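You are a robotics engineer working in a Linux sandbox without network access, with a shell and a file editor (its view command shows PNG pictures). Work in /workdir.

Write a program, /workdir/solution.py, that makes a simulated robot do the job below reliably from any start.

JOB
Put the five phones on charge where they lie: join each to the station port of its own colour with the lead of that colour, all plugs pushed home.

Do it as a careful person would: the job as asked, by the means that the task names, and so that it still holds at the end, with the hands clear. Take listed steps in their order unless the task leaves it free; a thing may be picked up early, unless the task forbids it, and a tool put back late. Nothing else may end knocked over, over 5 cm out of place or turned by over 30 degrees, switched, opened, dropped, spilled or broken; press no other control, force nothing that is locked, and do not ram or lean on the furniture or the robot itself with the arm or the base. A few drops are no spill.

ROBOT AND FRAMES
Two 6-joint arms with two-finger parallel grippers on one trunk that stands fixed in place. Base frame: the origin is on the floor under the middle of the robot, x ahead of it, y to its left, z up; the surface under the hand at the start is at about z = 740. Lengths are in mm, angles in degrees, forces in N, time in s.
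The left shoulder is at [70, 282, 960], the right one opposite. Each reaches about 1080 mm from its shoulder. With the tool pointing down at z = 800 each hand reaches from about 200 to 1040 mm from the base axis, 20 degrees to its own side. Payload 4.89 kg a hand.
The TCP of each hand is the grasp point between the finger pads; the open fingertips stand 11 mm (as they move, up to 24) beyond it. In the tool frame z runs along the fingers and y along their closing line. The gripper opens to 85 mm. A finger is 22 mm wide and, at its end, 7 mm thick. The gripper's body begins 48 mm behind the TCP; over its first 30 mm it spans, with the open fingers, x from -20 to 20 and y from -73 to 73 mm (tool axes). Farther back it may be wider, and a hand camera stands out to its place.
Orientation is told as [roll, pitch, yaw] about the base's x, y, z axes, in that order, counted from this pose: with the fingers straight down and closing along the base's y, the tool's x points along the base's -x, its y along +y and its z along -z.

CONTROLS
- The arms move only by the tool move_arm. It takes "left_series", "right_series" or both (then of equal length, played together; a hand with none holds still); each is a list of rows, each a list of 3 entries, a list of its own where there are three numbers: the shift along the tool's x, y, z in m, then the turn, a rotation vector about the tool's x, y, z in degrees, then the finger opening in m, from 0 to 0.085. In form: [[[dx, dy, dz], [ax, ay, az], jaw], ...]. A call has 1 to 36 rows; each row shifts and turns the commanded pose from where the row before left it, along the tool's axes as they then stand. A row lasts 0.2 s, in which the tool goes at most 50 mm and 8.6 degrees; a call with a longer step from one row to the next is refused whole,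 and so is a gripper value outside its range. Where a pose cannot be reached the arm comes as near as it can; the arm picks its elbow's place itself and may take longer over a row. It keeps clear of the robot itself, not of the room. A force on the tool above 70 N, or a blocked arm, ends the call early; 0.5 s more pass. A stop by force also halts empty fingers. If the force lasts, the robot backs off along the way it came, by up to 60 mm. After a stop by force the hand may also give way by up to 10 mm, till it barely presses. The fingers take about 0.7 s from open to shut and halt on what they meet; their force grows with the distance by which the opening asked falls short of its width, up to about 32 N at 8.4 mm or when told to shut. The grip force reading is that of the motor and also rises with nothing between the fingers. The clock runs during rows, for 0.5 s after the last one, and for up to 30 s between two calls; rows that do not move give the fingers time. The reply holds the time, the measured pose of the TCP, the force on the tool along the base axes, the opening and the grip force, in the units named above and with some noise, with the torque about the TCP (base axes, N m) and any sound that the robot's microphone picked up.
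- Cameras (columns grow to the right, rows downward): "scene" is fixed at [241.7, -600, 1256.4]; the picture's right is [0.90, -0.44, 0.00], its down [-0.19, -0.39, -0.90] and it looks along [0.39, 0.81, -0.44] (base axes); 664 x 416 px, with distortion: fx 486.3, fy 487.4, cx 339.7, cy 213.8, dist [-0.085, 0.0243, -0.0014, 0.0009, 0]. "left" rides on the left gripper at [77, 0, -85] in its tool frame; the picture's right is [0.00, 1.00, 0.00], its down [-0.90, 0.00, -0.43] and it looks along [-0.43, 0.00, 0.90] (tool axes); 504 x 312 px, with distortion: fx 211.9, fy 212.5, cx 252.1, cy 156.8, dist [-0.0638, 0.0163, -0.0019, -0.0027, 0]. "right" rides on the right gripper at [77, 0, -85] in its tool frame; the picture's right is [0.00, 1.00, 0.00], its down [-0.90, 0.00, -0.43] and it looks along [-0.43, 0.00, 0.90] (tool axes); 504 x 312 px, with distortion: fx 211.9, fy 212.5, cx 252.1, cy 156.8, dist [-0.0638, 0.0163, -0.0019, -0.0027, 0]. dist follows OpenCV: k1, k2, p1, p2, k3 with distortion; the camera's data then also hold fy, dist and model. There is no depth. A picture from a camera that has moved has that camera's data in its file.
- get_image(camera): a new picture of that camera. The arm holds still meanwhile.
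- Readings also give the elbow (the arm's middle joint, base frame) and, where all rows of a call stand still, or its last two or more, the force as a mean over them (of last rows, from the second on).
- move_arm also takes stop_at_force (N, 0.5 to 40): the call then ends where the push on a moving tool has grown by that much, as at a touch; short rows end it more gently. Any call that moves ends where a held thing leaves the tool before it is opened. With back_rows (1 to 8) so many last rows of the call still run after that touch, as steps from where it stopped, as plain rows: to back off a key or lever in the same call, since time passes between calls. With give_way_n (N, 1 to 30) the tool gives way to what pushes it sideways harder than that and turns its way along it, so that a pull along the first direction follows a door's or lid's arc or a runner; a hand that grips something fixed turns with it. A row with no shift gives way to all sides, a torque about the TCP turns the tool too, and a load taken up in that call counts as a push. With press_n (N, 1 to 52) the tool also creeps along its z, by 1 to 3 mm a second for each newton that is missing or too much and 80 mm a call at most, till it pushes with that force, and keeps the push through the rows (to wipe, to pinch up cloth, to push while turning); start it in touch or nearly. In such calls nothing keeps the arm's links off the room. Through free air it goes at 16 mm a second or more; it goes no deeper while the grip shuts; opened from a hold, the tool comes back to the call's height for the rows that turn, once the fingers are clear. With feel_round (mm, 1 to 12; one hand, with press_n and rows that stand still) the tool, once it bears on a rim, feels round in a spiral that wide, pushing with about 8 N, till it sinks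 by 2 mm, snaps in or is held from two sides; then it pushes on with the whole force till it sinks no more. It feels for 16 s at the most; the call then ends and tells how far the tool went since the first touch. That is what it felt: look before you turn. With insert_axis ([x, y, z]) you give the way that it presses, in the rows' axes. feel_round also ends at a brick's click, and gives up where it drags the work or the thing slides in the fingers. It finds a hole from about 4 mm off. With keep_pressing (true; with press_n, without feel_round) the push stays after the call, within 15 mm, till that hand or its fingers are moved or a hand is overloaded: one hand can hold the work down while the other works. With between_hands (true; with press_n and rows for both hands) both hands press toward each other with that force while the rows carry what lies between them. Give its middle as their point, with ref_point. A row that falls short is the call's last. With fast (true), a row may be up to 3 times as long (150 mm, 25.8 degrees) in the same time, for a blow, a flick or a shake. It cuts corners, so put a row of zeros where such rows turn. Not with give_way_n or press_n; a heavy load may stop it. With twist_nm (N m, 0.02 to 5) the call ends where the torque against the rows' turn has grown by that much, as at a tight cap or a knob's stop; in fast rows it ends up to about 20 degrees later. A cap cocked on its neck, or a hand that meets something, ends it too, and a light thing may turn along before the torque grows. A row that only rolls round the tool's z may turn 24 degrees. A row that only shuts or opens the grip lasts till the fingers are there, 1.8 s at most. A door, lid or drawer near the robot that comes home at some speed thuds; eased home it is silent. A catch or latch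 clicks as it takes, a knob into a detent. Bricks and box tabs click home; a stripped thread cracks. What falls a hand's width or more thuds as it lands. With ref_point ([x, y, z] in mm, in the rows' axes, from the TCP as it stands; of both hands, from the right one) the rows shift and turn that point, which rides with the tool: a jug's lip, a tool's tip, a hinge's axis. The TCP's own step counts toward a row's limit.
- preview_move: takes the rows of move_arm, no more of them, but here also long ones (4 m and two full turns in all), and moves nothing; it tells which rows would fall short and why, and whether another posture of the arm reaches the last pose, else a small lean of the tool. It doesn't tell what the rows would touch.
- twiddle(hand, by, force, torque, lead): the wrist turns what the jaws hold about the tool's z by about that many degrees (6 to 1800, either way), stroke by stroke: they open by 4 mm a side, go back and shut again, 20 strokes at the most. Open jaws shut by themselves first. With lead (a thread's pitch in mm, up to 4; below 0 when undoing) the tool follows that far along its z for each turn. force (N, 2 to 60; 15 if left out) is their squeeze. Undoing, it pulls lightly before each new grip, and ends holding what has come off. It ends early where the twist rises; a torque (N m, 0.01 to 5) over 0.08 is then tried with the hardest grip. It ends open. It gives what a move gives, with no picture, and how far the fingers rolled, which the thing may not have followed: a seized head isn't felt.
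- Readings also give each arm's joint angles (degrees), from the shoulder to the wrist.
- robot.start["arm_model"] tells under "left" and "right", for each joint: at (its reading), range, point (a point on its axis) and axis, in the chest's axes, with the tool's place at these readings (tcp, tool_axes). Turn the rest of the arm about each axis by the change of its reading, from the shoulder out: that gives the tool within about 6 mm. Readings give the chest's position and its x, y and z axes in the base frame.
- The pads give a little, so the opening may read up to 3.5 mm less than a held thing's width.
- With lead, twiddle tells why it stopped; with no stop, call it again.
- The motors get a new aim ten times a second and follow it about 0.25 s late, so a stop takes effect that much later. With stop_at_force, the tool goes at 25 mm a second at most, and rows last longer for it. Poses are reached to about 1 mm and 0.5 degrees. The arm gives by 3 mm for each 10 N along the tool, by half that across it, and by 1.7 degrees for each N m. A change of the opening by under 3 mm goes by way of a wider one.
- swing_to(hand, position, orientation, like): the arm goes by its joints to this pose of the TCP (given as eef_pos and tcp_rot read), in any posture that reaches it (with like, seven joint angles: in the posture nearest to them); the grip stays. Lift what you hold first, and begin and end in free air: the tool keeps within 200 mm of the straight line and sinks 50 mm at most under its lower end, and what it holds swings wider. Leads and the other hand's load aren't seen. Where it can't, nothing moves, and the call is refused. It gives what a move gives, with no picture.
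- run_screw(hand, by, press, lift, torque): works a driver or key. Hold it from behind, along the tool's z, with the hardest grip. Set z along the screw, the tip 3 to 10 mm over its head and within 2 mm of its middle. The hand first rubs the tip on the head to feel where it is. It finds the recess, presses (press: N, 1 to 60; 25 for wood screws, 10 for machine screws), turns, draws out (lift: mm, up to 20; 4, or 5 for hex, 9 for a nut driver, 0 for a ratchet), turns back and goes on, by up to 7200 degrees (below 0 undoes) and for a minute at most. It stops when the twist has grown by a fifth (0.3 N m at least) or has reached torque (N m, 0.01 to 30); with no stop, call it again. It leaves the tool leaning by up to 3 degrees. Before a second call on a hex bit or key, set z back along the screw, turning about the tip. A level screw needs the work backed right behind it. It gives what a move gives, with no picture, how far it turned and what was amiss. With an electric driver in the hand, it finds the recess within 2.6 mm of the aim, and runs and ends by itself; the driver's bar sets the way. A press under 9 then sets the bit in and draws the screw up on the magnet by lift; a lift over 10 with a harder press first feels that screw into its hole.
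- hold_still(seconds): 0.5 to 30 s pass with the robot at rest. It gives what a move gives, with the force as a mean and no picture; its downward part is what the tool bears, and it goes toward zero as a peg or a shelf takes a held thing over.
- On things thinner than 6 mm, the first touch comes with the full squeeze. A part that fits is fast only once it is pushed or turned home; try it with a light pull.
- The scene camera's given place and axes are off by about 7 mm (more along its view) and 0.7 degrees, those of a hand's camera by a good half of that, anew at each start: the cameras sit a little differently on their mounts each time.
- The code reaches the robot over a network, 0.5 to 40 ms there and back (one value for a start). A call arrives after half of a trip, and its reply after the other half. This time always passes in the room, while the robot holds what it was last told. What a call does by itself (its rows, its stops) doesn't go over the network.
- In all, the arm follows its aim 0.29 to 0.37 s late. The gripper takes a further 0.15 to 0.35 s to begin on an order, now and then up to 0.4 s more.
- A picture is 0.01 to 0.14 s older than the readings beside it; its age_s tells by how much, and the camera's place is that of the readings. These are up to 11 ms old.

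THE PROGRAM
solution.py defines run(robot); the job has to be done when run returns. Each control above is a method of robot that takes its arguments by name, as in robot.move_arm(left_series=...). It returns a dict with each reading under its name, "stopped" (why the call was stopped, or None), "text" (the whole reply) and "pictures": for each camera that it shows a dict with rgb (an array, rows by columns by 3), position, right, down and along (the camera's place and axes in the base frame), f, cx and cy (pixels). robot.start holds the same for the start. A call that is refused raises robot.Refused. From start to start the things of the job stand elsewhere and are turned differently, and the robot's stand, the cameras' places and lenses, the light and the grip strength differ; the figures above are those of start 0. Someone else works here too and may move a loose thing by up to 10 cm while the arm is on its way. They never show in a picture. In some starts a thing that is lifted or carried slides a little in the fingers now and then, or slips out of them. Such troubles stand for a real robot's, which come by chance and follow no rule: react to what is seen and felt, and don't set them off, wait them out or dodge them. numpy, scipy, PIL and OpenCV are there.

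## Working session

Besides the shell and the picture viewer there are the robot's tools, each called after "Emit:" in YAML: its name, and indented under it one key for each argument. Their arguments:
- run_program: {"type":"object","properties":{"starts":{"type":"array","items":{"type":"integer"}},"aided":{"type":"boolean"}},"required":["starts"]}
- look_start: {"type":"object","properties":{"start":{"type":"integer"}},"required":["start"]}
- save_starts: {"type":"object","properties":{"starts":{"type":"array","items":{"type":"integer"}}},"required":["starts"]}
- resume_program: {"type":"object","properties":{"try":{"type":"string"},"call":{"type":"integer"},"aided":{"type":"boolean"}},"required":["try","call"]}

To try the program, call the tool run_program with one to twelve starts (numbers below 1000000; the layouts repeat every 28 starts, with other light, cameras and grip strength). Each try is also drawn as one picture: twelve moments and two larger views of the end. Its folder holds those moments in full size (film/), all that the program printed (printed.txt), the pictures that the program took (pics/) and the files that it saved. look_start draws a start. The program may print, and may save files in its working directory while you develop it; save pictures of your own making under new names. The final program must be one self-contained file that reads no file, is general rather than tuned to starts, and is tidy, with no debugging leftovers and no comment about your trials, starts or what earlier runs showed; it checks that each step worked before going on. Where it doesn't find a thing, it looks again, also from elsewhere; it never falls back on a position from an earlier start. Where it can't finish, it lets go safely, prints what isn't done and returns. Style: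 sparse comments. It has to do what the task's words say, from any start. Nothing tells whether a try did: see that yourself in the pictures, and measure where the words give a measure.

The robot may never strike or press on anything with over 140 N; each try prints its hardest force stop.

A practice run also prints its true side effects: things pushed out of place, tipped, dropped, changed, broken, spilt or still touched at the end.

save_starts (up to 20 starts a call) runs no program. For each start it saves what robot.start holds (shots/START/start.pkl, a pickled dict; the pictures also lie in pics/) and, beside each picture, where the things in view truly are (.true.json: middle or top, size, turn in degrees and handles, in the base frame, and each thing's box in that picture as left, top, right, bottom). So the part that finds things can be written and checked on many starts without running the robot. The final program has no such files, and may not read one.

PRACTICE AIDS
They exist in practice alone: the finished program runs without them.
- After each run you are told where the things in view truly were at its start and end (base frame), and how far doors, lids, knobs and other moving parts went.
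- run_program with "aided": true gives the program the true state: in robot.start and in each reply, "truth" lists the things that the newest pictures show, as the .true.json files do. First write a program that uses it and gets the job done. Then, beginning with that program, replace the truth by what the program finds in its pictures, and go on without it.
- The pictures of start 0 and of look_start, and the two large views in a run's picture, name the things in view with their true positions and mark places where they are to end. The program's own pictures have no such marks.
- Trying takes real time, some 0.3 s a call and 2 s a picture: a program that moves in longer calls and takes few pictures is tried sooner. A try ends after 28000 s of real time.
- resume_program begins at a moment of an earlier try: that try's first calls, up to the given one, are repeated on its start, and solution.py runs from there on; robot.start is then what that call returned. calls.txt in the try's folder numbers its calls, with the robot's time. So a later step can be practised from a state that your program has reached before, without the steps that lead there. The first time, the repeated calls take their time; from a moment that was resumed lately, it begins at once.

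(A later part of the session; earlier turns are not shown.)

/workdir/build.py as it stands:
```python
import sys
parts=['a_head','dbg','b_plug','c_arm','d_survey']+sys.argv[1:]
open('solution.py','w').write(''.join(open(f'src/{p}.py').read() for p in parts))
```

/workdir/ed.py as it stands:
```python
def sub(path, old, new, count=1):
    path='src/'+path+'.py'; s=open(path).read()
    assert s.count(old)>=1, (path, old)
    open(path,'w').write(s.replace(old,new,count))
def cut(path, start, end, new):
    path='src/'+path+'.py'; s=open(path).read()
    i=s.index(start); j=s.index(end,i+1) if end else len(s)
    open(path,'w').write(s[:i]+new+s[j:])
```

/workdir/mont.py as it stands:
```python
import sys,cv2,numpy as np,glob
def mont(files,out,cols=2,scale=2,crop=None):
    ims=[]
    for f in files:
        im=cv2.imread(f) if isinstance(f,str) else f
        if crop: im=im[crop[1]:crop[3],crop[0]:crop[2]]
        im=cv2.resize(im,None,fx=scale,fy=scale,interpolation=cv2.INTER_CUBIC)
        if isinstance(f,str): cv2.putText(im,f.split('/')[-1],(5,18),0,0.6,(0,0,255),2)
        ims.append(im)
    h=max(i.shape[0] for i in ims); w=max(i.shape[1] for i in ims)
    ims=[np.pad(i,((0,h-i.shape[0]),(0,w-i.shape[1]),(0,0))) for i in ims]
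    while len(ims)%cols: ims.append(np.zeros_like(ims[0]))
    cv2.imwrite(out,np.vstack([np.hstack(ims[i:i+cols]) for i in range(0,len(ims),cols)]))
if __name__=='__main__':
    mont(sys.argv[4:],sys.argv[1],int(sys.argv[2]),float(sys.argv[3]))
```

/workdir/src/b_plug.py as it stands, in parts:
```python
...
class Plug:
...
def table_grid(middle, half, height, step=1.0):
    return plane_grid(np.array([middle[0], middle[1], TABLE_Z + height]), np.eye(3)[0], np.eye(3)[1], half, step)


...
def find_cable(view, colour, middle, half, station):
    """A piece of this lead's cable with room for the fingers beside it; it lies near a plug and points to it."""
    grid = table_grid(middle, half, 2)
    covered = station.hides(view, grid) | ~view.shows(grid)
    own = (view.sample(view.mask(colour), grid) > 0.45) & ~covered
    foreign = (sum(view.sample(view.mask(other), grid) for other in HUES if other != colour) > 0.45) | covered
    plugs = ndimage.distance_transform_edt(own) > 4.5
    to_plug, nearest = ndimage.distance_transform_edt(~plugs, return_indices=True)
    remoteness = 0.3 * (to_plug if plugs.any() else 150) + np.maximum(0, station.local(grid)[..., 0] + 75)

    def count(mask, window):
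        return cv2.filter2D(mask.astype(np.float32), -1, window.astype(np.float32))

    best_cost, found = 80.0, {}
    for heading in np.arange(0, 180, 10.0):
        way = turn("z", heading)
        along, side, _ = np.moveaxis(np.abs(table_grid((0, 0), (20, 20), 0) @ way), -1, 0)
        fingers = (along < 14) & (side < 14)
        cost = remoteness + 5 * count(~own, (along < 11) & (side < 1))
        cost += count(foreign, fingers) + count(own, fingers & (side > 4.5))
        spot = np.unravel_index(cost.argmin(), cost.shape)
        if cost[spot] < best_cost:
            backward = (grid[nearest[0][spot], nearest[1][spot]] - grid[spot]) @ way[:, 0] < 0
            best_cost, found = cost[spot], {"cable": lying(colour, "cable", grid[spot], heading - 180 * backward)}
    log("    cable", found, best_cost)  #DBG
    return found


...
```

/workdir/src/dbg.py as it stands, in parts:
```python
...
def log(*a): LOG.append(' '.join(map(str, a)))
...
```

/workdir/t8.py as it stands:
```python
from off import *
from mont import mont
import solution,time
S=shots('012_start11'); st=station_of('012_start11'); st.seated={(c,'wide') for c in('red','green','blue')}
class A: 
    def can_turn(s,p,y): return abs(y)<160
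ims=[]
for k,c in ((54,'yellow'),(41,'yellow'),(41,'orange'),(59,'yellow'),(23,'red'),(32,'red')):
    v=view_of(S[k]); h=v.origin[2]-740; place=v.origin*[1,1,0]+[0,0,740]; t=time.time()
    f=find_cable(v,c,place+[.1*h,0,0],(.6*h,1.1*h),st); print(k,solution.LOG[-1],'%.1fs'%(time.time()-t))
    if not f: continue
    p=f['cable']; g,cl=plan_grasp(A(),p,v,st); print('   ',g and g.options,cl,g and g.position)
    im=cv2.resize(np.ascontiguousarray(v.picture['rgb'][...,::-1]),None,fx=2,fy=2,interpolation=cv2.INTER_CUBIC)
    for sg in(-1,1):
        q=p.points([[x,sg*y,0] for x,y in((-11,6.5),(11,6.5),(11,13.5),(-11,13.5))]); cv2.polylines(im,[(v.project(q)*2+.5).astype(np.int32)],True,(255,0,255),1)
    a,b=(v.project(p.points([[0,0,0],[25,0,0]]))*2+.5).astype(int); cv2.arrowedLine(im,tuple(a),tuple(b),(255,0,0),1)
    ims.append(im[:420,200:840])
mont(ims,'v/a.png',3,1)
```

View /workdir/v/a.png

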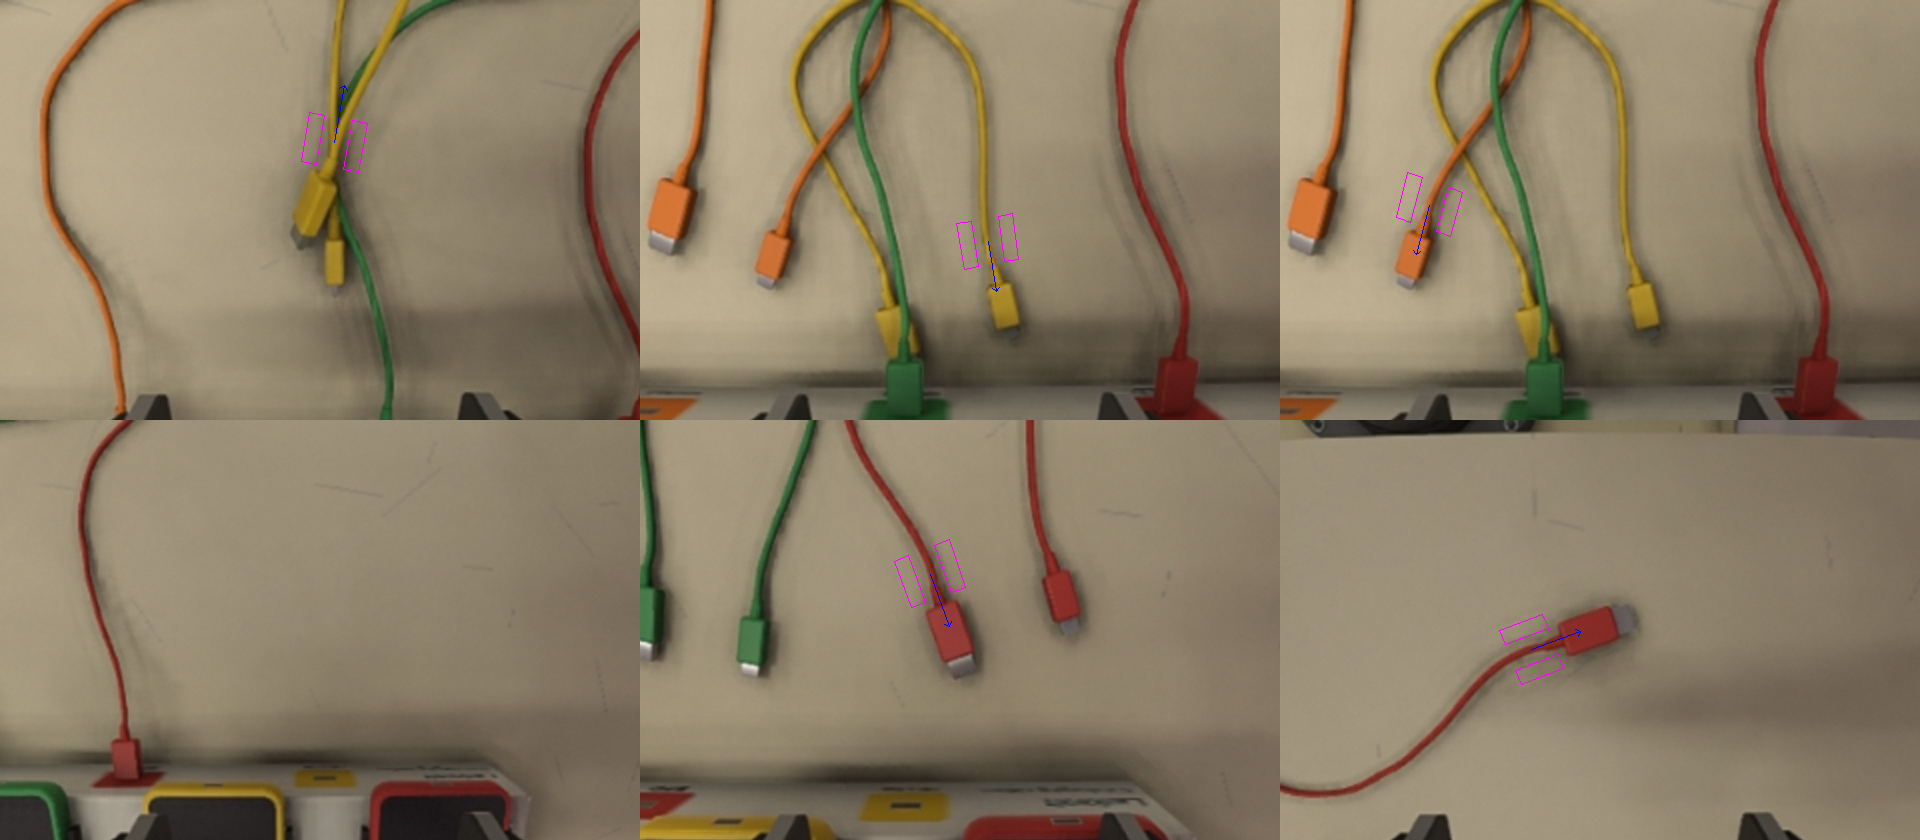

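```bash
cd /workdir; python3 - <<'E'
from ed import *
sub('b_plug','''        cost += count(foreign, fingers) + count(own, fingers & (side > 4.5))
''','''        cost += count(foreign, fingers) + count(foreign, (along < 28) & (side < 6))
        cost += count(own, fingers & (side > 4.5)) + np.maximum(0, count(own, fingers) - 155)
''')
sub('b_plug','distance_transform_edt(own) > 4.5','distance_transform_edt(own) > 5')
sub('b_plug','table_grid((0, 0), (20, 20), 0)','table_grid((0, 0), (28, 28), 0)')
sub('b_plug','best_cost, found = 80.0','best_cost, found = 60.0')
E
python3 build.py e_grasp f_job; sed -i "s/((54,'yellow'),(41,'yellow'),(41,'orange'),(59,'yellow'),(23,'red'),(32,'red'))/((54,'yellow'),(55,'yellow'),(56,'yellow'),(58,'yellow'),(59,'yellow'),(61,'yellow'),(41,'yellow'),(23,'red'),(32,'red'))/; s/im\[:420,200:840\]/im[:420]/; s/'v\/a.png',3,1/'v\/a.png',2,.8/" t8.py; python3 t8.py
```

```text
54     cable {} 60.0 3.4s
55     cable {} 60.0 7.2s
56     cable {} 60.0 7.1s
58     cable {'cable': <yellow cable [711.7  16.6 742. ] h0.0 p0.0 r0.0 m0.000>} 56.83735464897918 8.0s
    (42, 2, 4.5, False, False) 1.5 [698.49  16.62 766.  ]
59     cable {'cable': <yellow cable [698.3  -6.9 742. ] h10.0 p0.0 r0.0 m0.000>} 9.716480844420845 7.4s
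    (0, 2, 4.5, False, False) 0.0 [698.26  -6.88 764.8 ]
61     cable {'cable': <yellow cable [667.1  21.6 742. ] h-10.0 p-0.0 r0.0 m0.000>} 16.500000000000245 8.2s
    (0, 2, 4.5, False, False) 0.0 [667.08  21.62 764.8 ]
41     cable {'cable': <yellow cable [795.2  83.1 742. ] h10.0 p0.0 r0.0 m0.000>} 6.894256440857618 3.3s
    (0, 2, 4.5, False, False) 0.0 [795.17  83.09 764.8 ]
23     cable {'cable': <red cable [768.4 303.3 742. ] h20.0 p0.0 r0.0 m0.000>} 5.1264022471906925 3.7s
    (0, 2, 4.5, False, False) 0.0 [768.44 303.3  764.8 ]
32     cable {'cable': <red cable [494.9 296.5 742. ] h110.0 p0.0 r0.0 m0.000>} 5.316013544000789 3.7s
    (0, 2, 4.5, False, False) 0.0 [494.87 296.5  764.8 ]
```

View /workdir/v/a.png

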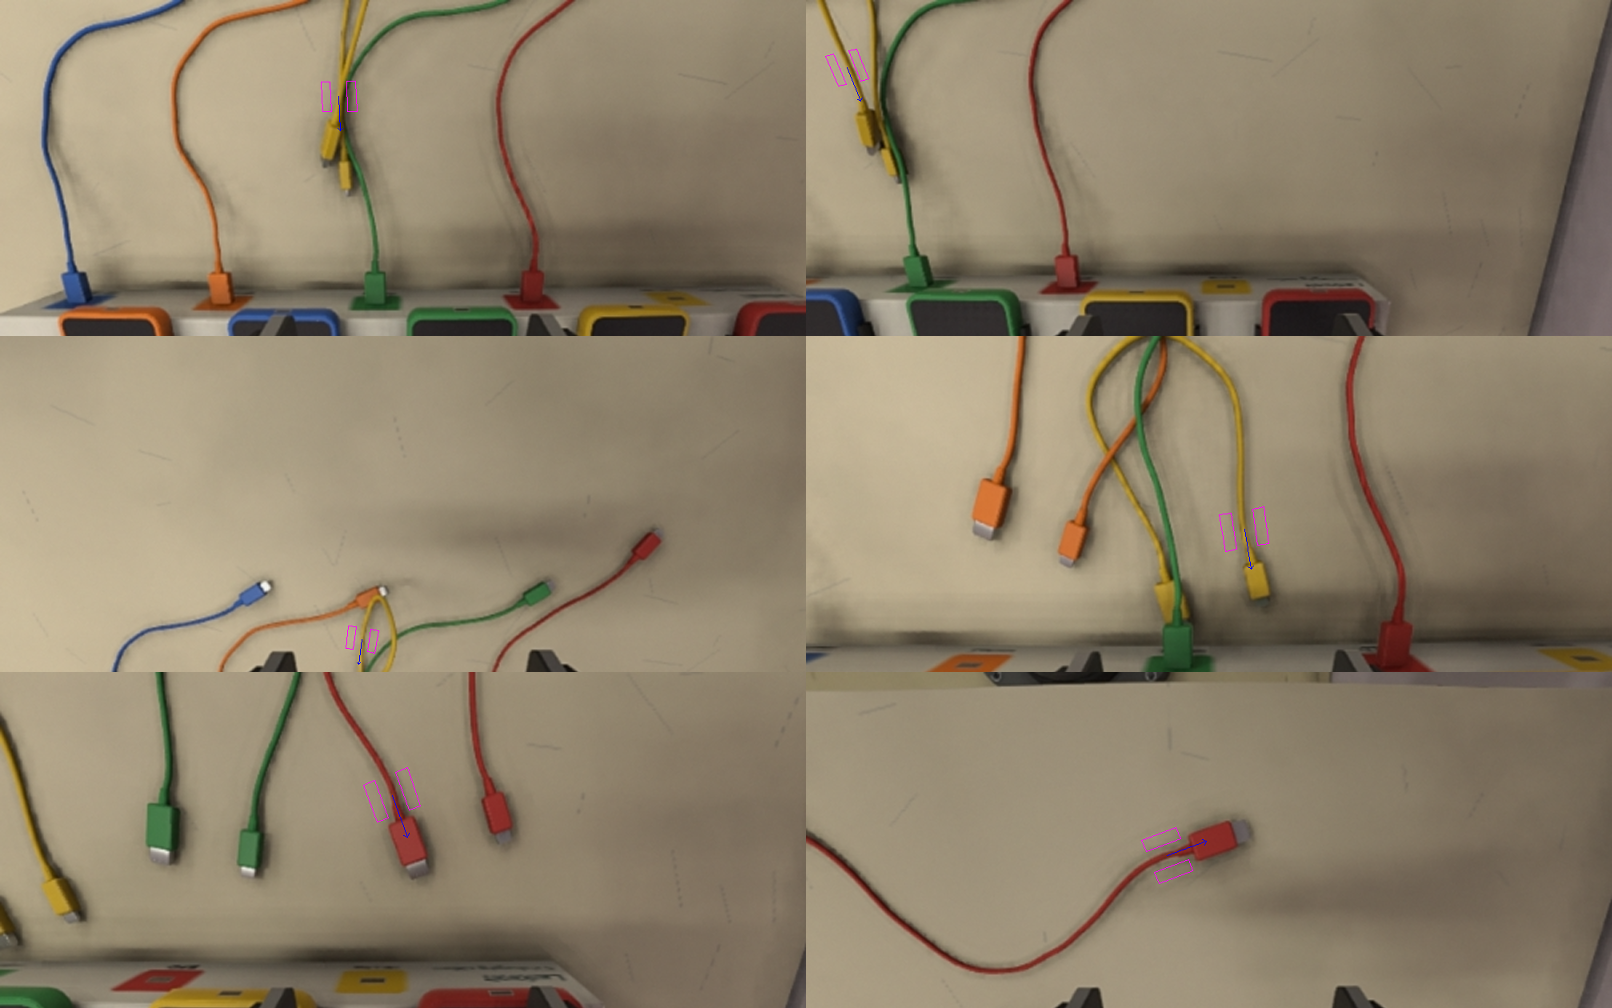

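Emit:
run_program:
  starts: [2,11,14,15,16,17,18,19,20,21,22,23]

```text
start 2: the program ran to its end; ended at 602 s after 318 calls; force stops 0; side effects: none; picture: runs/013_start2/film.png
truly, at the start (base frame, mm): red charging lead middle [669.0, 427.0, 742.0]; small red plug middle [762.0, 410.0, 744.0], turned -117.0 degrees; wide red plug middle [737.0, 362.0, 744.0], turned -117.0 degrees; green charging lead middle [657.0, 261.0, 742.0]; small green plug middle [747.0, 288.0, 744.0], turned -89.0 degrees; wide green plug middle [747.0, 234.0, 744.0], turned -89.0 degrees; yellow charging lead middle [700.0, 111.0, 742.0]; small yellow plug middle [778.0, 164.0, 744.0], turned -72.0 degrees; wide yellow plug middle [794.0, 112.0, 744.0], turned -72.0 degrees; orange charging lead middle [639.0, -24.0, 743.0]; small orange plug middle [718.0, 29.0, 744.0], turned -71.0 degrees; wide orange plug middle [725.0, -10.0, 745.0], turned -60.0 degrees; blue charging lead middle [703.0, -83.0, 744.0]; small blue plug middle [792.0, -73.0, 744.0], turned -103.0 degrees; wide blue plug middle [790.0, -129.0, 744.0], turned -102.0 degrees; orange cased phone middle [887.0, -92.0, 809.0], turned -90.0 degrees
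truly, at the end (base frame, mm): red charging lead middle [726.0, 310.0, 773.0]; small red plug middle [799.0, 404.0, 809.0], turned -90.0 degrees; wide red plug middle [807.0, 218.0, 772.0], turned -90.0 degrees; green charging lead middle [717.0, 124.0, 767.0]; small green plug middle [798.0, 155.0, 809.0], turned -90.0 degrees; wide green plug middle [807.0, 94.0, 771.0], turned -90.0 degrees; yellow charging lead middle [726.0, 310.0, 768.0]; small yellow plug middle [798.0, 280.0, 809.0], turned -90.0 degrees; wide yellow plug middle [807.0, 342.0, 771.0], turned -90.0 degrees; orange charging lead middle [727.0, -63.0, 768.0]; small orange plug middle [798.0, -92.0, 809.0], turned -90.0 degrees; wide orange plug middle [807.0, -30.0, 772.0], turned -90.0 degrees; blue charging lead middle [726.0, -61.0, 772.0]; small blue plug middle [798.0, 32.0, 809.0], turned -90.0 degrees; wide blue plug middle [807.0, -154.0, 772.0], turned -90.0 degrees; purple phone body middle [713.0, -379.0, 754.0], turned -92.0 degrees
All five phones are on charge.

start 11: the program ran to its end; ended at 570 s after 311 calls; force stops 0; side effects: none; picture: runs/013_start11/film.png
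truly, at the start (base frame, mm): red charging lead middle [700.0, 309.0, 742.0]; small red plug middle [777.0, 363.0, 744.0], turned -71.0 degrees; wide red plug middle [794.0, 312.0, 744.0], turned -71.0 degrees; green charging lead middle [702.0, 212.0, 742.0]; small green plug middle [796.0, 219.0, 744.0], turned -103.0 degrees; wide green plug middle [784.0, 166.0, 744.0], turned -103.0 degrees; yellow charging lead middle [745.0, 41.0, 743.0]; small yellow plug middle [824.0, 90.0, 744.0], turned -76.0 degrees; wide yellow plug middle [839.0, 38.0, 744.0], turned -76.0 degrees; orange charging lead middle [707.0, -7.0, 743.0]; small orange plug middle [799.0, -20.0, 745.0], turned -115.0 degrees; wide orange plug middle [778.0, -68.0, 744.0], turned -114.0 degrees; blue charging lead middle [653.0, -175.0, 742.0]; small blue plug middle [739.0, -138.0, 744.0], turned -83.0 degrees; wide blue plug middle [745.0, -192.0, 744.0], turned -83.0 degrees
truly, at the end (base frame, mm): red charging lead middle [776.0, 260.0, 773.0]; small red plug middle [849.0, 354.0, 809.0], turned -90.0 degrees; wide red plug middle [857.0, 168.0, 772.0], turned -90.0 degrees; green charging lead middle [767.0, 74.0, 768.0]; small green plug middle [848.0, 106.0, 809.0], turned -90.0 degrees; wide green plug middle [857.0, 44.0, 772.0], turned -90.0 degrees; yellow charging lead middle [777.0, 257.0, 768.0]; small yellow plug middle [848.0, 230.0, 809.0], turned -90.0 degrees; wide yellow plug middle [857.0, 292.0, 772.0], turned -90.0 degrees; orange charging lead middle [783.0, -105.0, 776.0]; small orange plug middle [848.0, -142.0, 809.0], turned 90.0 degrees; wide orange plug middle [857.0, -80.0, 772.0], turned 90.0 degrees; blue charging lead middle [774.0, -112.0, 781.0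]; small blue plug middle [848.0, -18.0, 809.0], turned -90.0 degrees; wide blue plug middle [857.0, -204.0, 772.0], turned -90.0 degrees; purple phone body middle [763.0, -429.0, 754.0], turned -92.0 degrees
All five phones are on charge.

start 14: the program ran to its end; ended at 475 s after 268 calls; force stops 0; side effects: none; picture: runs/013_start14/film.png
truly, at the start (base frame, mm): red charging lead middle [688.0, 403.0, 742.0]; small red plug middle [781.0, 385.0, 744.0], turned -117.0 degrees; wide red plug middle [755.0, 337.0, 744.0], turned -117.0 degrees; green charging lead middle [625.0, 217.0, 742.0]; small green plug middle [719.0, 211.0, 744.0], turned -110.0 degrees; wide green plug middle [700.0, 161.0, 744.0], turned -110.0 degrees; yellow charging lead middle [688.0, 184.0, 744.0]; small yellow plug middle [775.0, 215.0, 744.0], turned -87.0 degrees; wide yellow plug middle [777.0, 161.0, 744.0], turned -87.0 degrees; orange charging lead middle [630.0, 42.0, 742.0]; small orange plug middle [716.0, 80.0, 744.0], turned -83.0 degrees; wide orange plug middle [722.0, 27.0, 744.0], turned -83.0 degrees; blue charging lead middle [629.0, -160.0, 742.0]; small blue plug middle [706.0, -107.0, 744.0], turned -71.0 degrees; wide blue plug middle [723.0, -158.0, 744.0], turned -71.0 degrees; red cased phone middle [887.0, 354.0, 809.0], turned -90.0 degrees
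truly, at the end (base frame, mm): red charging lead middle [726.0, 261.0, 773.0]; small red plug middle [798.0, 354.0, 809.0], turned -90.0 degrees; wide red plug middle [807.0, 168.0, 772.0], turned -90.0 degrees; green charging lead middle [717.0, 76.0, 768.0]; small green plug middle [798.0, 105.0, 809.0], turned -90.0 degrees; wide green plug middle [807.0, 44.0, 772.0], turned -90.0 degrees; yellow charging lead middle [729.0, 262.0, 770.0]; small yellow plug middle [798.0, 230.0, 809.0], turned -90.0 degrees; wide yellow plug middle [807.0, 292.0, 772.0], turned -90.0 degrees; orange charging lead middle [727.0, -110.0, 769.0]; small orange plug middle [798.0, -142.0, 809.0], turned -90.0 degrees; wide orange plug middle [807.0, -80.0, 772.0], turned -90.0 degrees; blue charging lead middle [726.0, -111.0, 771.0]; small blue plug middle [798.0, -18.0, 809.0], turned -90.0 degrees; wide blue plug middle [807.0, -204.0, 771.0], turned -90.0 degrees; purple phone body middle [713.0, -429.0, 754.0], turned -92.0 degrees
All five phones are on charge.

start 15: the program ran to its end; ended at 509 s after 287 calls; force stops 0; side effects: none; picture: runs/013_start15/film.png
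truly, at the start (base frame, mm): red charging lead middle [575.0, 422.0, 742.0]; small red plug middle [669.0, 420.0, 744.0], turned -107.0 degrees; wide red plug middle [653.0, 369.0, 744.0], turned -107.0 degrees; green charging lead middle [522.0, 205.0, 743.0]; small green plug middle [617.0, 252.0, 744.0], turned -77.0 degrees; wide green plug middle [605.0, 185.0, 745.0], turned -78.0 degrees; yellow charging lead middle [518.0, 125.0, 744.0]; small yellow plug middle [605.0, 151.0, 744.0], turned -89.0 degrees; wide yellow plug middle [610.0, 101.0, 744.0], turned -90.0 degrees; orange charging lead middle [596.0, 35.0, 742.0]; small orange plug middle [689.0, 51.0, 744.0], turned -97.0 degrees; wide orange plug middle [682.0, -3.0, 744.0], turned -97.0 degrees; blue charging lead middle [560.0, -106.0, 742.0]; small blue plug middle [653.0, -88.0, 744.0], turned -95.0 degrees; wide blue plug middle [647.0, -142.0, 744.0], turned -95.0 degrees; yellow cased phone middle [787.0, 280.0, 809.0], turned -90.0 degrees
truly, at the end (base frame, mm): red charging lead middle [626.0, 311.0, 772.0]; small red plug middle [698.0, 404.0, 809.0], turned -90.0 degrees; wide red plug middle [707.0, 218.0, 772.0], turned -90.0 degrees; green charging lead middle [617.0, 125.0, 768.0]; wide green plug middle [707.0, 94.0, 772.0], turned -90.0 degrees; yellow charging lead middle [627.0, 311.0, 769.0]; small yellow plug middle [698.0, 280.0, 809.0], turned -90.0 degrees; wide yellow plug middle [707.0, 342.0, 772.0], turned -90.0 degrees; orange charging lead middle [627.0, -61.0, 768.0]; small orange plug middle [698.0, -91.0, 808.0], turned -90.0 degrees; wide orange plug middle [707.0, -30.0, 772.0], turned -90.0 degrees; blue charging lead middle [626.0, -61.0, 772.0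]; small blue plug middle [698.0, 33.0, 809.0], turned -90.0 degrees; wide blue plug middle [707.0, -154.0, 772.0], turned -90.0 degrees; purple phone body middle [613.0, -379.0, 754.0], turned -92.0 degrees; press pad middle [613.0, -531.0, 752.0], turned -88.0 degrees
All five phones are on charge.

start 16: the program ran to its end; ended at 507 s after 274 calls; force stops 0; side effects: none; picture: runs/013_start16/film.png
truly, at the start (base frame, mm): red charging lead middle [572.0, 367.0, 742.0]; small red plug middle [665.0, 378.0, 744.0], turned -99.0 degrees; wide red plug middle [656.0, 325.0, 744.0], turned -99.0 degrees; green charging lead middle [562.0, 237.0, 742.0]; small green plug middle [659.0, 254.0, 744.0], turned -90.0 degrees; wide green plug middle [645.0, 210.0, 744.0], turned -90.0 degrees; yellow charging lead middle [617.0, 153.0, 742.0]; small yellow plug middle [708.0, 134.0, 744.0], turned -120.0 degrees; wide yellow plug middle [683.0, 86.0, 744.0], turned -119.0 degrees; orange charging lead middle [593.0, 30.0, 742.0]; small orange plug middle [686.0, 21.0, 744.0], turned -112.0 degrees; wide orange plug middle [665.0, -29.0, 744.0], turned -112.0 degrees; blue charging lead middle [651.0, -145.0, 742.0]; small blue plug middle [720.0, -82.0, 744.0], turned -64.0 degrees; wide blue plug middle [743.0, -131.0, 744.0], turned -64.0 degrees; red cased phone middle [837.0, 404.0, 809.0], turned -90.0 degrees
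truly, at the end (base frame, mm): red charging lead middle [676.0, 310.0, 772.0]; small red plug middle [748.0, 404.0, 809.0], turned -90.0 degrees; wide red plug middle [757.0, 218.0, 772.0], turned -90.0 degrees; green charging lead middle [667.0, 126.0, 768.0]; small green plug middle [748.0, 156.0, 809.0], turned -90.0 degrees; wide green plug middle [757.0, 94.0, 772.0], turned -90.0 degrees; yellow charging lead middle [677.0, 311.0, 769.0]; small yellow plug middle [748.0, 280.0, 809.0], turned -90.0 degrees; wide yellow plug middle [757.0, 342.0, 772.0], turned -90.0 degrees; orange charging lead middle [677.0, -61.0, 769.0]; small orange plug middle [748.0, -92.0, 809.0], turned -90.0 degrees; wide orange plug middle [757.0, -30.0, 772.0], turned -90.0 degrees; blue charging lead middle [676.0, -62.0, 772.0]; small blue plug middle [748.0, 32.0, 809.0], turned -90.0 degrees; wide blue plug middle [757.0, -154.0, 772.0], turned -90.0 degrees; purple phone body middle [663.0, -379.0, 754.0], turned -92.0 degrees
All five phones are on charge.

start 17: the program ran to its end; ended at 528 s after 289 calls; force stops 0; side effects: none; picture: runs/013_start17/film.png
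truly, at the start (base frame, mm): red charging lead middle [720.0, 376.0, 742.0]; small red plug middle [806.0, 414.0, 744.0], turned -82.0 degrees; wide red plug middle [812.0, 361.0, 744.0], turned -82.0 degrees; green charging lead middle [750.0, 277.0, 742.0]; small green plug middle [834.0, 320.0, 744.0], turned -80.0 degrees; wide green plug middle [843.0, 267.0, 744.0], turned -80.0 degrees; yellow charging lead middle [714.0, 126.0, 742.0]; small yellow plug middle [784.0, 189.0, 744.0], turned -64.0 degrees; wide yellow plug middle [807.0, 140.0, 744.0], turned -64.0 degrees; orange charging lead middle [638.0, 75.0, 743.0]; small orange plug middle [725.0, 114.0, 745.0], turned -82.0 degrees; wide orange plug middle [730.0, 60.0, 744.0], turned -82.0 degrees; blue charging lead middle [758.0, -25.0, 742.0]; small blue plug middle [850.0, -8.0, 744.0], turned -95.0 degrees; wide blue plug middle [844.0, -61.0, 744.0], turned -95.0 degrees; red cased phone middle [938.0, 404.0, 809.0], turned -90.0 degrees
truly, at the end (base frame, mm): red charging lead middle [776.0, 310.0, 773.0]; small red plug middle [849.0, 404.0, 809.0], turned -90.0 degrees; wide red plug middle [857.0, 218.0, 772.0], turned -90.0 degrees; green charging lead middle [767.0, 126.0, 768.0]; small green plug middle [848.0, 156.0, 809.0], turned -90.0 degrees; wide green plug middle [857.0, 94.0, 772.0], turned -90.0 degrees; yellow charging lead middle [777.0, 309.0, 768.0]; small yellow plug middle [848.0, 280.0, 809.0], turned -90.0 degrees; wide yellow plug middle [857.0, 342.0, 772.0], turned -90.0 degrees; orange charging lead middle [777.0, -60.0, 768.0]; small orange plug middle [848.0, -92.0, 808.0], turned -90.0 degrees; wide orange plug middle [857.0, -30.0, 772.0], turned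 -90.0 degrees; blue charging lead middle [776.0, -61.0, 772.0]; small blue plug middle [848.0, 32.0, 809.0], turned -90.0 degrees; purple phone body middle [763.0, -379.0, 754.0], turned -92.0 degrees; press pad middle [763.0, -531.0, 752.0], turned -88.0 degrees
All five phones are on charge.

start 18: the program ran to its end; ended at 464 s after 265 calls; force stops 0; side effects: none; picture: runs/013_start18/film.png
truly, at the start (base frame, mm): red charging lead middle [735.0, 430.0, 742.0]; small red plug middle [824.0, 463.0, 744.0], turned -86.0 degrees; wide red plug middle [827.0, 410.0, 744.0], turned -86.0 degrees; green charging lead middle [676.0, 232.0, 742.0]; small green plug middle [767.0, 258.0, 744.0], turned -90.0 degrees; wide green plug middle [766.0, 204.0, 744.0], turned -90.0 degrees; yellow charging lead middle [688.0, 129.0, 742.0]; small yellow plug middle [782.0, 138.0, 744.0], turned -101.0 degrees; wide yellow plug middle [771.0, 85.0, 744.0], turned -101.0 degrees; orange charging lead middle [742.0, 45.0, 742.0]; small orange plug middle [837.0, 71.0, 744.0], turned -100.0 degrees; wide orange plug middle [827.0, 18.0, 744.0], turned -100.0 degrees; blue charging lead middle [658.0, -83.0, 742.0]; small blue plug middle [747.0, -55.0, 744.0], turned -89.0 degrees; wide blue plug middle [748.0, -109.0, 744.0], turned -89.0 degrees
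truly, at the end (base frame, mm): red charging lead middle [776.0, 310.0, 773.0]; small red plug middle [849.0, 404.0, 809.0], turned -90.0 degrees; wide red plug middle [857.0, 218.0, 772.0], turned -90.0 degrees; green charging lead middle [767.0, 126.0, 768.0]; small green plug middle [848.0, 156.0, 809.0], turned -90.0 degrees; wide green plug middle [857.0, 94.0, 772.0], turned -90.0 degrees; yellow charging lead middle [777.0, 309.0, 768.0]; small yellow plug middle [848.0, 280.0, 809.0], turned -90.0 degrees; wide yellow plug middle [857.0, 342.0, 772.0], turned -90.0 degrees; orange charging lead middle [778.0, -74.0, 768.0]; small orange plug middle [848.0, -92.0, 809.0], turned -90.0 degrees; wide orange plug middle [857.0, -30.0, 772.0], turned -90.0 degrees; blue charging lead middle [775.0, -62.0, 774.0]; small blue plug middle [848.0, 32.0, 809.0], turned -90.0 degrees; wide blue plug middle [857.0, -154.0, 772.0], turned -90.0 degrees; purple phone body middle [763.0, -379.0, 754.0], turned -92.0 degrees
All five phones are on charge.

start 19: the program ran to its end; ended at 558 s after 310 calls; force stops 0; side effects: none; picture: runs/013_start19/film.png
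truly, at the start (base frame, mm): red charging lead middle [583.0, 297.0, 742.0]; small red plug middle [674.0, 321.0, 744.0], turned -91.0 degrees; wide red plug middle [672.0, 267.0, 744.0], turned -91.0 degrees; green charging lead middle [692.0, 164.0, 742.0]; small green plug middle [774.0, 212.0, 744.0], turned -76.0 degrees; wide green plug middle [786.0, 159.0, 744.0], turned -76.0 degrees; yellow charging lead middle [622.0, 32.0, 743.0]; small yellow plug middle [699.0, 86.0, 744.0], turned -71.0 degrees; wide yellow plug middle [715.0, 35.0, 745.0], turned -72.0 degrees; orange charging lead middle [702.0, 28.0, 742.0]; small orange plug middle [794.0, 6.0, 744.0], turned -120.0 degrees; wide orange plug middle [767.0, -40.0, 744.0], turned -120.0 degrees; blue charging lead middle [705.0, -138.0, 742.0]; small blue plug middle [799.0, -142.0, 744.0], turned -109.0 degrees; wide blue plug middle [781.0, -193.0, 744.0], turned -109.0 degrees; orange cased phone middle [887.0, -142.0, 809.0], turned -90.0 degrees
truly, at the end (base frame, mm): red charging lead middle [726.0, 260.0, 773.0]; small red plug middle [799.0, 354.0, 809.0], turned -90.0 degrees; wide red plug middle [807.0, 168.0, 772.0], turned -90.0 degrees; green charging lead middle [717.0, 74.0, 768.0]; small green plug middle [798.0, 105.0, 809.0], turned -90.0 degrees; wide green plug middle [807.0, 44.0, 772.0], turned -90.0 degrees; yellow charging lead middle [727.0, 260.0, 769.0]; small yellow plug middle [798.0, 230.0, 809.0], turned -90.0 degrees; wide yellow plug middle [807.0, 292.0, 773.0], turned -90.0 degrees; orange charging lead middle [727.0, -111.0, 769.0]; small orange plug middle [798.0, -142.0, 809.0], turned -90.0 degrees; wide orange plug middle [807.0, -80.0, 772.0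], turned -90.0 degrees; blue charging lead middle [726.0, -112.0, 772.0]; small blue plug middle [798.0, -18.0, 809.0], turned -90.0 degrees; wide blue plug middle [807.0, -204.0, 772.0], turned -90.0 degrees; purple phone body middle [713.0, -429.0, 754.0], turned -92.0 degrees
All five phones are on charge.

start 20: the program ran to its end; ended at 507 s after 281 calls; force stops 0; side effects: none; picture: runs/013_start20/film.png
truly, at the start (base frame, mm): red charging lead middle [620.0, 326.0, 742.0]; small red plug middle [714.0, 329.0, 744.0], turned -104.0 degrees; wide red plug middle [700.0, 277.0, 744.0], turned -104.0 degrees; green charging lead middle [631.0, 149.0, 742.0]; small green plug middle [713.0, 196.0, 744.0], turned -77.0 degrees; wide green plug middle [724.0, 143.0, 744.0], turned -77.0 degrees; yellow charging lead middle [669.0, 50.0, 742.0]; small yellow plug middle [760.0, 75.0, 744.0], turned -91.0 degrees; wide yellow plug middle [758.0, 21.0, 744.0], turned -91.0 degrees; orange charging lead middle [699.0, -58.0, 742.0]; small orange plug middle [785.0, -21.0, 744.0], turned -83.0 degrees; wide orange plug middle [791.0, -75.0, 744.0], turned -83.0 degrees; blue charging lead middle [671.0, -186.0, 742.0]; small blue plug middle [763.0, -170.0, 744.0], turned -96.0 degrees; wide blue plug middle [757.0, -223.0, 744.0], turned -96.0 degrees; orange cased phone middle [887.0, -142.0, 809.0], turned -90.0 degrees
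truly, at the end (base frame, mm): red charging lead middle [726.0, 260.0, 773.0]; small red plug middle [798.0, 354.0, 809.0], turned -90.0 degrees; wide red plug middle [807.0, 168.0, 772.0], turned -90.0 degrees; green charging lead middle [717.0, 75.0, 768.0]; small green plug middle [798.0, 106.0, 809.0], turned -90.0 degrees; wide green plug middle [807.0, 44.0, 772.0], turned -90.0 degrees; yellow charging lead middle [727.0, 260.0, 769.0]; small yellow plug middle [798.0, 230.0, 809.0], turned -90.0 degrees; wide yellow plug middle [807.0, 292.0, 772.0], turned -90.0 degrees; orange charging lead middle [727.0, -112.0, 768.0]; small orange plug middle [798.0, -142.0, 809.0], turned -90.0 degrees; wide orange plug middle [807.0, -80.0, 772.0], turned -90.0 degrees; blue charging lead middle [726.0, -111.0, 773.0]; small blue plug middle [798.0, -18.0, 809.0], turned -90.0 degrees; wide blue plug middle [807.0, -204.0, 772.0], turned -90.0 degrees; purple phone body middle [713.0, -429.0, 754.0], turned -92.0 degrees
All five phones are on charge.

start 21: the program ran to its end; ended at 479 s after 269 calls; force stops 0; side effects: none; picture: runs/013_start21/film.png
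truly, at the start (base frame, mm): red charging lead middle [744.0, 385.0, 742.0]; small red plug middle [837.0, 403.0, 744.0], turned -96.0 degrees; wide red plug middle [831.0, 349.0, 744.0], turned -96.0 degrees; green charging lead middle [730.0, 176.0, 742.0]; small green plug middle [797.0, 242.0, 744.0], turned -62.0 degrees; wide green plug middle [822.0, 194.0, 744.0], turned -62.0 degrees; yellow charging lead middle [685.0, 120.0, 743.0]; small yellow plug middle [771.0, 135.0, 745.0], turned -99.0 degrees; wide yellow plug middle [777.0, 89.0, 744.0], turned -95.0 degrees; orange charging lead middle [682.0, -49.0, 742.0]; small orange plug middle [748.0, 19.0, 744.0], turned -61.0 degrees; wide orange plug middle [774.0, -29.0, 744.0], turned -61.0 degrees; blue charging lead middle [685.0, -157.0, 742.0]; small blue plug middle [772.0, -121.0, 744.0], turned -84.0 degrees; wide blue plug middle [777.0, -175.0, 744.0], turned -84.0 degrees; orange cased phone middle [937.0, -142.0, 809.0], turned -90.0 degrees
truly, at the end (base frame, mm): red charging lead middle [776.0, 260.0, 773.0]; small red plug middle [849.0, 354.0, 809.0], turned -90.0 degrees; wide red plug middle [857.0, 168.0, 772.0], turned -90.0 degrees; green charging lead middle [767.0, 76.0, 768.0]; small green plug middle [848.0, 106.0, 809.0], turned -90.0 degrees; wide green plug middle [857.0, 44.0, 772.0], turned -90.0 degrees; yellow charging lead middle [777.0, 260.0, 769.0]; small yellow plug middle [848.0, 230.0, 809.0], turned -90.0 degrees; wide yellow plug middle [857.0, 292.0, 772.0], turned -90.0 degrees; orange charging lead middle [777.0, -112.0, 768.0]; small orange plug middle [848.0, -142.0, 809.0], turned -90.0 degrees; wide orange plug middle [857.0, -80.0, 772.0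], turned -90.0 degrees; blue charging lead middle [776.0, -111.0, 773.0]; small blue plug middle [848.0, -17.0, 809.0], turned -90.0 degrees; wide blue plug middle [857.0, -204.0, 772.0], turned -90.0 degrees; purple phone body middle [763.0, -429.0, 754.0], turned -92.0 degrees
All five phones are on charge.

start 22: the program ran to its end; ended at 493 s after 280 calls; force stops 0; side effects: none; picture: runs/013_start22/film.png
truly, at the start (base frame, mm): red charging lead middle [712.0, 454.0, 742.0]; small red plug middle [799.0, 419.0, 744.0], turned -128.0 degrees; wide red plug middle [765.0, 377.0, 744.0], turned -128.0 degrees; green charging lead middle [669.0, 314.0, 742.0]; small green plug middle [763.0, 307.0, 744.0], turned -110.0 degrees; wide green plug middle [744.0, 257.0, 744.0], turned -110.0 degrees; yellow charging lead middle [653.0, 203.0, 742.0]; small yellow plug middle [747.0, 211.0, 744.0], turned -102.0 degrees; wide yellow plug middle [736.0, 158.0, 744.0], turned -102.0 degrees; orange charging lead middle [661.0, 64.0, 742.0]; small orange plug middle [754.0, 49.0, 744.0], turned -116.0 degrees; wide orange plug middle [730.0, 1.0, 744.0], turned -116.0 degrees; blue charging lead middle [558.0, -35.0, 742.0]; small blue plug middle [649.0, -11.0, 744.0], turned -91.0 degrees; wide blue plug middle [647.0, -65.0, 744.0], turned -91.0 degrees; purple phone body middle [713.0, -329.0, 754.0], turned -92.0 degrees
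truly, at the end (base frame, mm): red charging lead middle [726.0, 361.0, 773.0]; small red plug middle [798.0, 454.0, 809.0], turned -90.0 degrees; wide red plug middle [807.0, 268.0, 772.0], turned -90.0 degrees; green charging lead middle [717.0, 177.0, 768.0]; small green plug middle [798.0, 206.0, 809.0], turned -90.0 degrees; wide green plug middle [807.0, 144.0, 772.0], turned -90.0 degrees; yellow charging lead middle [727.0, 358.0, 768.0]; small yellow plug middle [798.0, 330.0, 809.0], turned -90.0 degrees; wide yellow plug middle [807.0, 392.0, 772.0], turned -90.0 degrees; orange charging lead middle [727.0, -12.0, 768.0]; small orange plug middle [798.0, -41.0, 808.0], turned -90.0 degrees; wide orange plug middle [807.0, 20.0, 772.0], turned -90.0 degrees; blue charging lead middle [726.0, -12.0, 773.0]; small blue plug middle [798.0, 82.0, 809.0], turned -90.0 degrees; wide blue plug middle [807.0, -104.0, 772.0], turned -90.0 degrees; purple phone body middle [713.0, -329.0, 754.0], turned -92.0 degrees
All five phones are on charge.

start 23: the program ran to its end; ended at 531 s after 295 calls; force stops 0; side effects: none; picture: runs/013_start23/film.png
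truly, at the start (base frame, mm): red charging lead middle [657.0, 455.0, 742.0]; small red plug middle [751.0, 457.0, 744.0], turned -105.0 degrees; wide red plug middle [736.0, 405.0, 744.0], turned -105.0 degrees; green charging lead middle [611.0, 274.0, 742.0]; small green plug middle [701.0, 304.0, 744.0], turned -88.0 degrees; wide green plug middle [702.0, 250.0, 744.0], turned -88.0 degrees; yellow charging lead middle [664.0, 138.0, 742.0]; small yellow plug middle [738.0, 195.0, 744.0], turned -69.0 degrees; wide yellow plug middle [757.0, 145.0, 744.0], turned -69.0 degrees; orange charging lead middle [605.0, 102.0, 744.0]; small orange plug middle [697.0, 108.0, 747.0], turned -105.0 degrees; wide orange plug middle [688.0, 50.0, 744.0], turned -106.0 degrees; blue charging lead middle [680.0, -74.0, 742.0]; small blue plug middle [771.0, -96.0, 744.0], turned -120.0 degrees; wide blue plug middle [743.0, -142.0, 744.0], turned -120.0 degrees; orange cased phone middle [887.0, -42.0, 809.0], turned -90.0 degrees
truly, at the end (base frame, mm): red charging lead middle [726.0, 361.0, 773.0]; small red plug middle [799.0, 454.0, 809.0], turned -90.0 degrees; wide red plug middle [807.0, 268.0, 772.0], turned -90.0 degrees; green charging lead middle [717.0, 175.0, 768.0]; small green plug middle [798.0, 206.0, 809.0], turned -90.0 degrees; wide green plug middle [807.0, 144.0, 772.0], turned -90.0 degrees; yellow charging lead middle [727.0, 358.0, 769.0]; small yellow plug middle [799.0, 330.0, 809.0], turned -90.0 degrees; wide yellow plug middle [807.0, 392.0, 772.0], turned -90.0 degrees; orange charging lead middle [727.0, -11.0, 769.0]; small orange plug middle [798.0, -42.0, 809.0], turned -90.0 degrees; wide orange plug middle [807.0, 20.0, 772.0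], turned -90.0 degrees; blue charging lead middle [726.0, -12.0, 772.0]; small blue plug middle [798.0, 82.0, 809.0], turned -90.0 degrees; wide blue plug middle [807.0, -104.0, 772.0], turned -90.0 degrees; purple phone body middle [713.0, -329.0, 754.0], turned -92.0 degrees
All five phones are on charge.
```

```bash
cd /workdir; cat > rounds.sh <<'E'
#!/bin/bash
for d in runs/$1*; do echo "${d#runs/}: $(grep -E "===|LOST|thud|pop|left the|DROP" $d/log.txt | sed -E "s/=== start (.)[a-z]* True ([0-9]+).*/\1\2/; s/=== start (.)[a-z]* False ([0-9]+).*/\1\2aside/; s/=== finish \('(.)[a-z]*', '(.)[a-z]*'\) ([0-9]+).*/\U\1\E\2\3/; s/.*(thud|pop|LOST|left the|DROP).*/[\1]/" | tr '\n' ' ')"; done
E
chmod +x rounds.sh; ./rounds.sh 013; python3 ins.py 013; grep -h "gap" runs/013*/log.txt | awk '{gsub(/[\[\]]/," "); k=$3; n[k]++; s[k]+=$4; if($4<mn[k])mn[k]=$4; if($4>mx[k])mx[k]=$4} END{for(k in n)print k,n[k],s[k]/n[k],mn[k],mx[k]}'
```

```text
013_start11: b0 g0aside r0 y0 o0 g0 Ys0 Rs0 Gs0 Os0 Os1 Bs0 
013_start14: b0 o0 y0 g0 r0 Ys0 Rs0 Gs0 Os0 Bs0 
013_start15: b0 r0aside y0 o0 g0 r0 Ys0 Rs0 Gs0 Os0 Bs0 
013_start16: b0 o0 r0aside y0 g0 r0 Ys0 Rs0 Gs0 Os0 Bs0 
013_start17: b0 o0 y0aside g0 r0 y0 Ys0 Rs0 Gs0 Os0 Bs0 
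013_start18: b0 o0 y0 g0 r0 Ys0 Rs0 Gs0 Os0 Bs0 
013_start19: b0 g0aside r0 y0 o0 g0 Ys0 Rs0 Gs0 Os0 Bs0 
013_start2: b0aside o0 b0 g0aside r0 y0 g0 Ys0 Rs0 Gs0 Os0 Bs0 
013_start20: b0 o0 g0aside r0 y0 g0 Ys0 Rs0 Gs0 Os0 Bs0 
013_start21: b0 o0 y0 g0 r0 Ys0 Rs0 Gs0 Os0 Bs0 
013_start22: b0 o0 y0aside g0 r0 y0 Ys0 Rs0 Gs0 Os0 Bs0 
013_start23: b0 o0 g0aside r0 y0 g0 Ys0 Rs0 Gs0 Os0 Bs0 
wide l 43 first [ 2.9  -0.04 -0.14] [0.41 0.26 0.34] last [ 9.17  0.04 -0.22] [0.4  0.31 0.28] F [-14.01   1.21   1.72] [0.44 0.93 0.92]
wide r 17 first [ 2.93 -0.03 -0.05] [0.59 0.34 0.41] last [ 9.21  0.21 -0.27] [0.39 0.28 0.64] F [-14.18  -0.7    1.52] [0.46 0.75 1.12]
small l 38 first [ 2.32 -0.16 -0.32] [0.77 0.3  0.36] last [ 7.61 -0.2  -0.49] [0.71 0.3  0.2 ] F [-14.35   0.74   0.89] [0.46 0.82 1.01]
small r 22 first [ 2.62  0.17 -0.5 ] [1.33 0.39 0.41] last [ 7.85  0.15 -0.64] [1.3  0.51 0.26] F [-14.38  -1.47   0.7 ] [0.69 0.9  0.82]
013_start17 ('orange', 'small') r True 7[ 0.2 -0.4 -1.6] 7[ 0.2 -0.4 -1.7] 7[ 0.1 -0.2 -1. ] 7[ 0.3 -0.3 -0.5] 12f[ 4.2 -0.7 -1.5] 15[ 5.4 -0.7 -1.2]
013_start2 ('orange', 'small') r True 7[0.5 0.2 0.2] 7[0.9 0.2 0.5] 7[ 1.2  0.4 -0.4] 7[ 1.4  0.4 -0.3] 12f[ 5.1  0.5 -0.6] 15[ 5.6  0.9 -0.6]
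013_start23 ('orange', 'small') r True 7[-0.   0.2 -0.6] 7[ 0.9 -0.1 -0.5] 7[ 1.1 -0.9 -0.6] 7[ 1.1 -0.9 -0.6] 12f[ 4.1 -1.2 -0.7] 15[ 5.7 -1.1 -0.7]
120
small 60 0.736333  2.52
wide 60 -0.2765 -0.83 0.3
```

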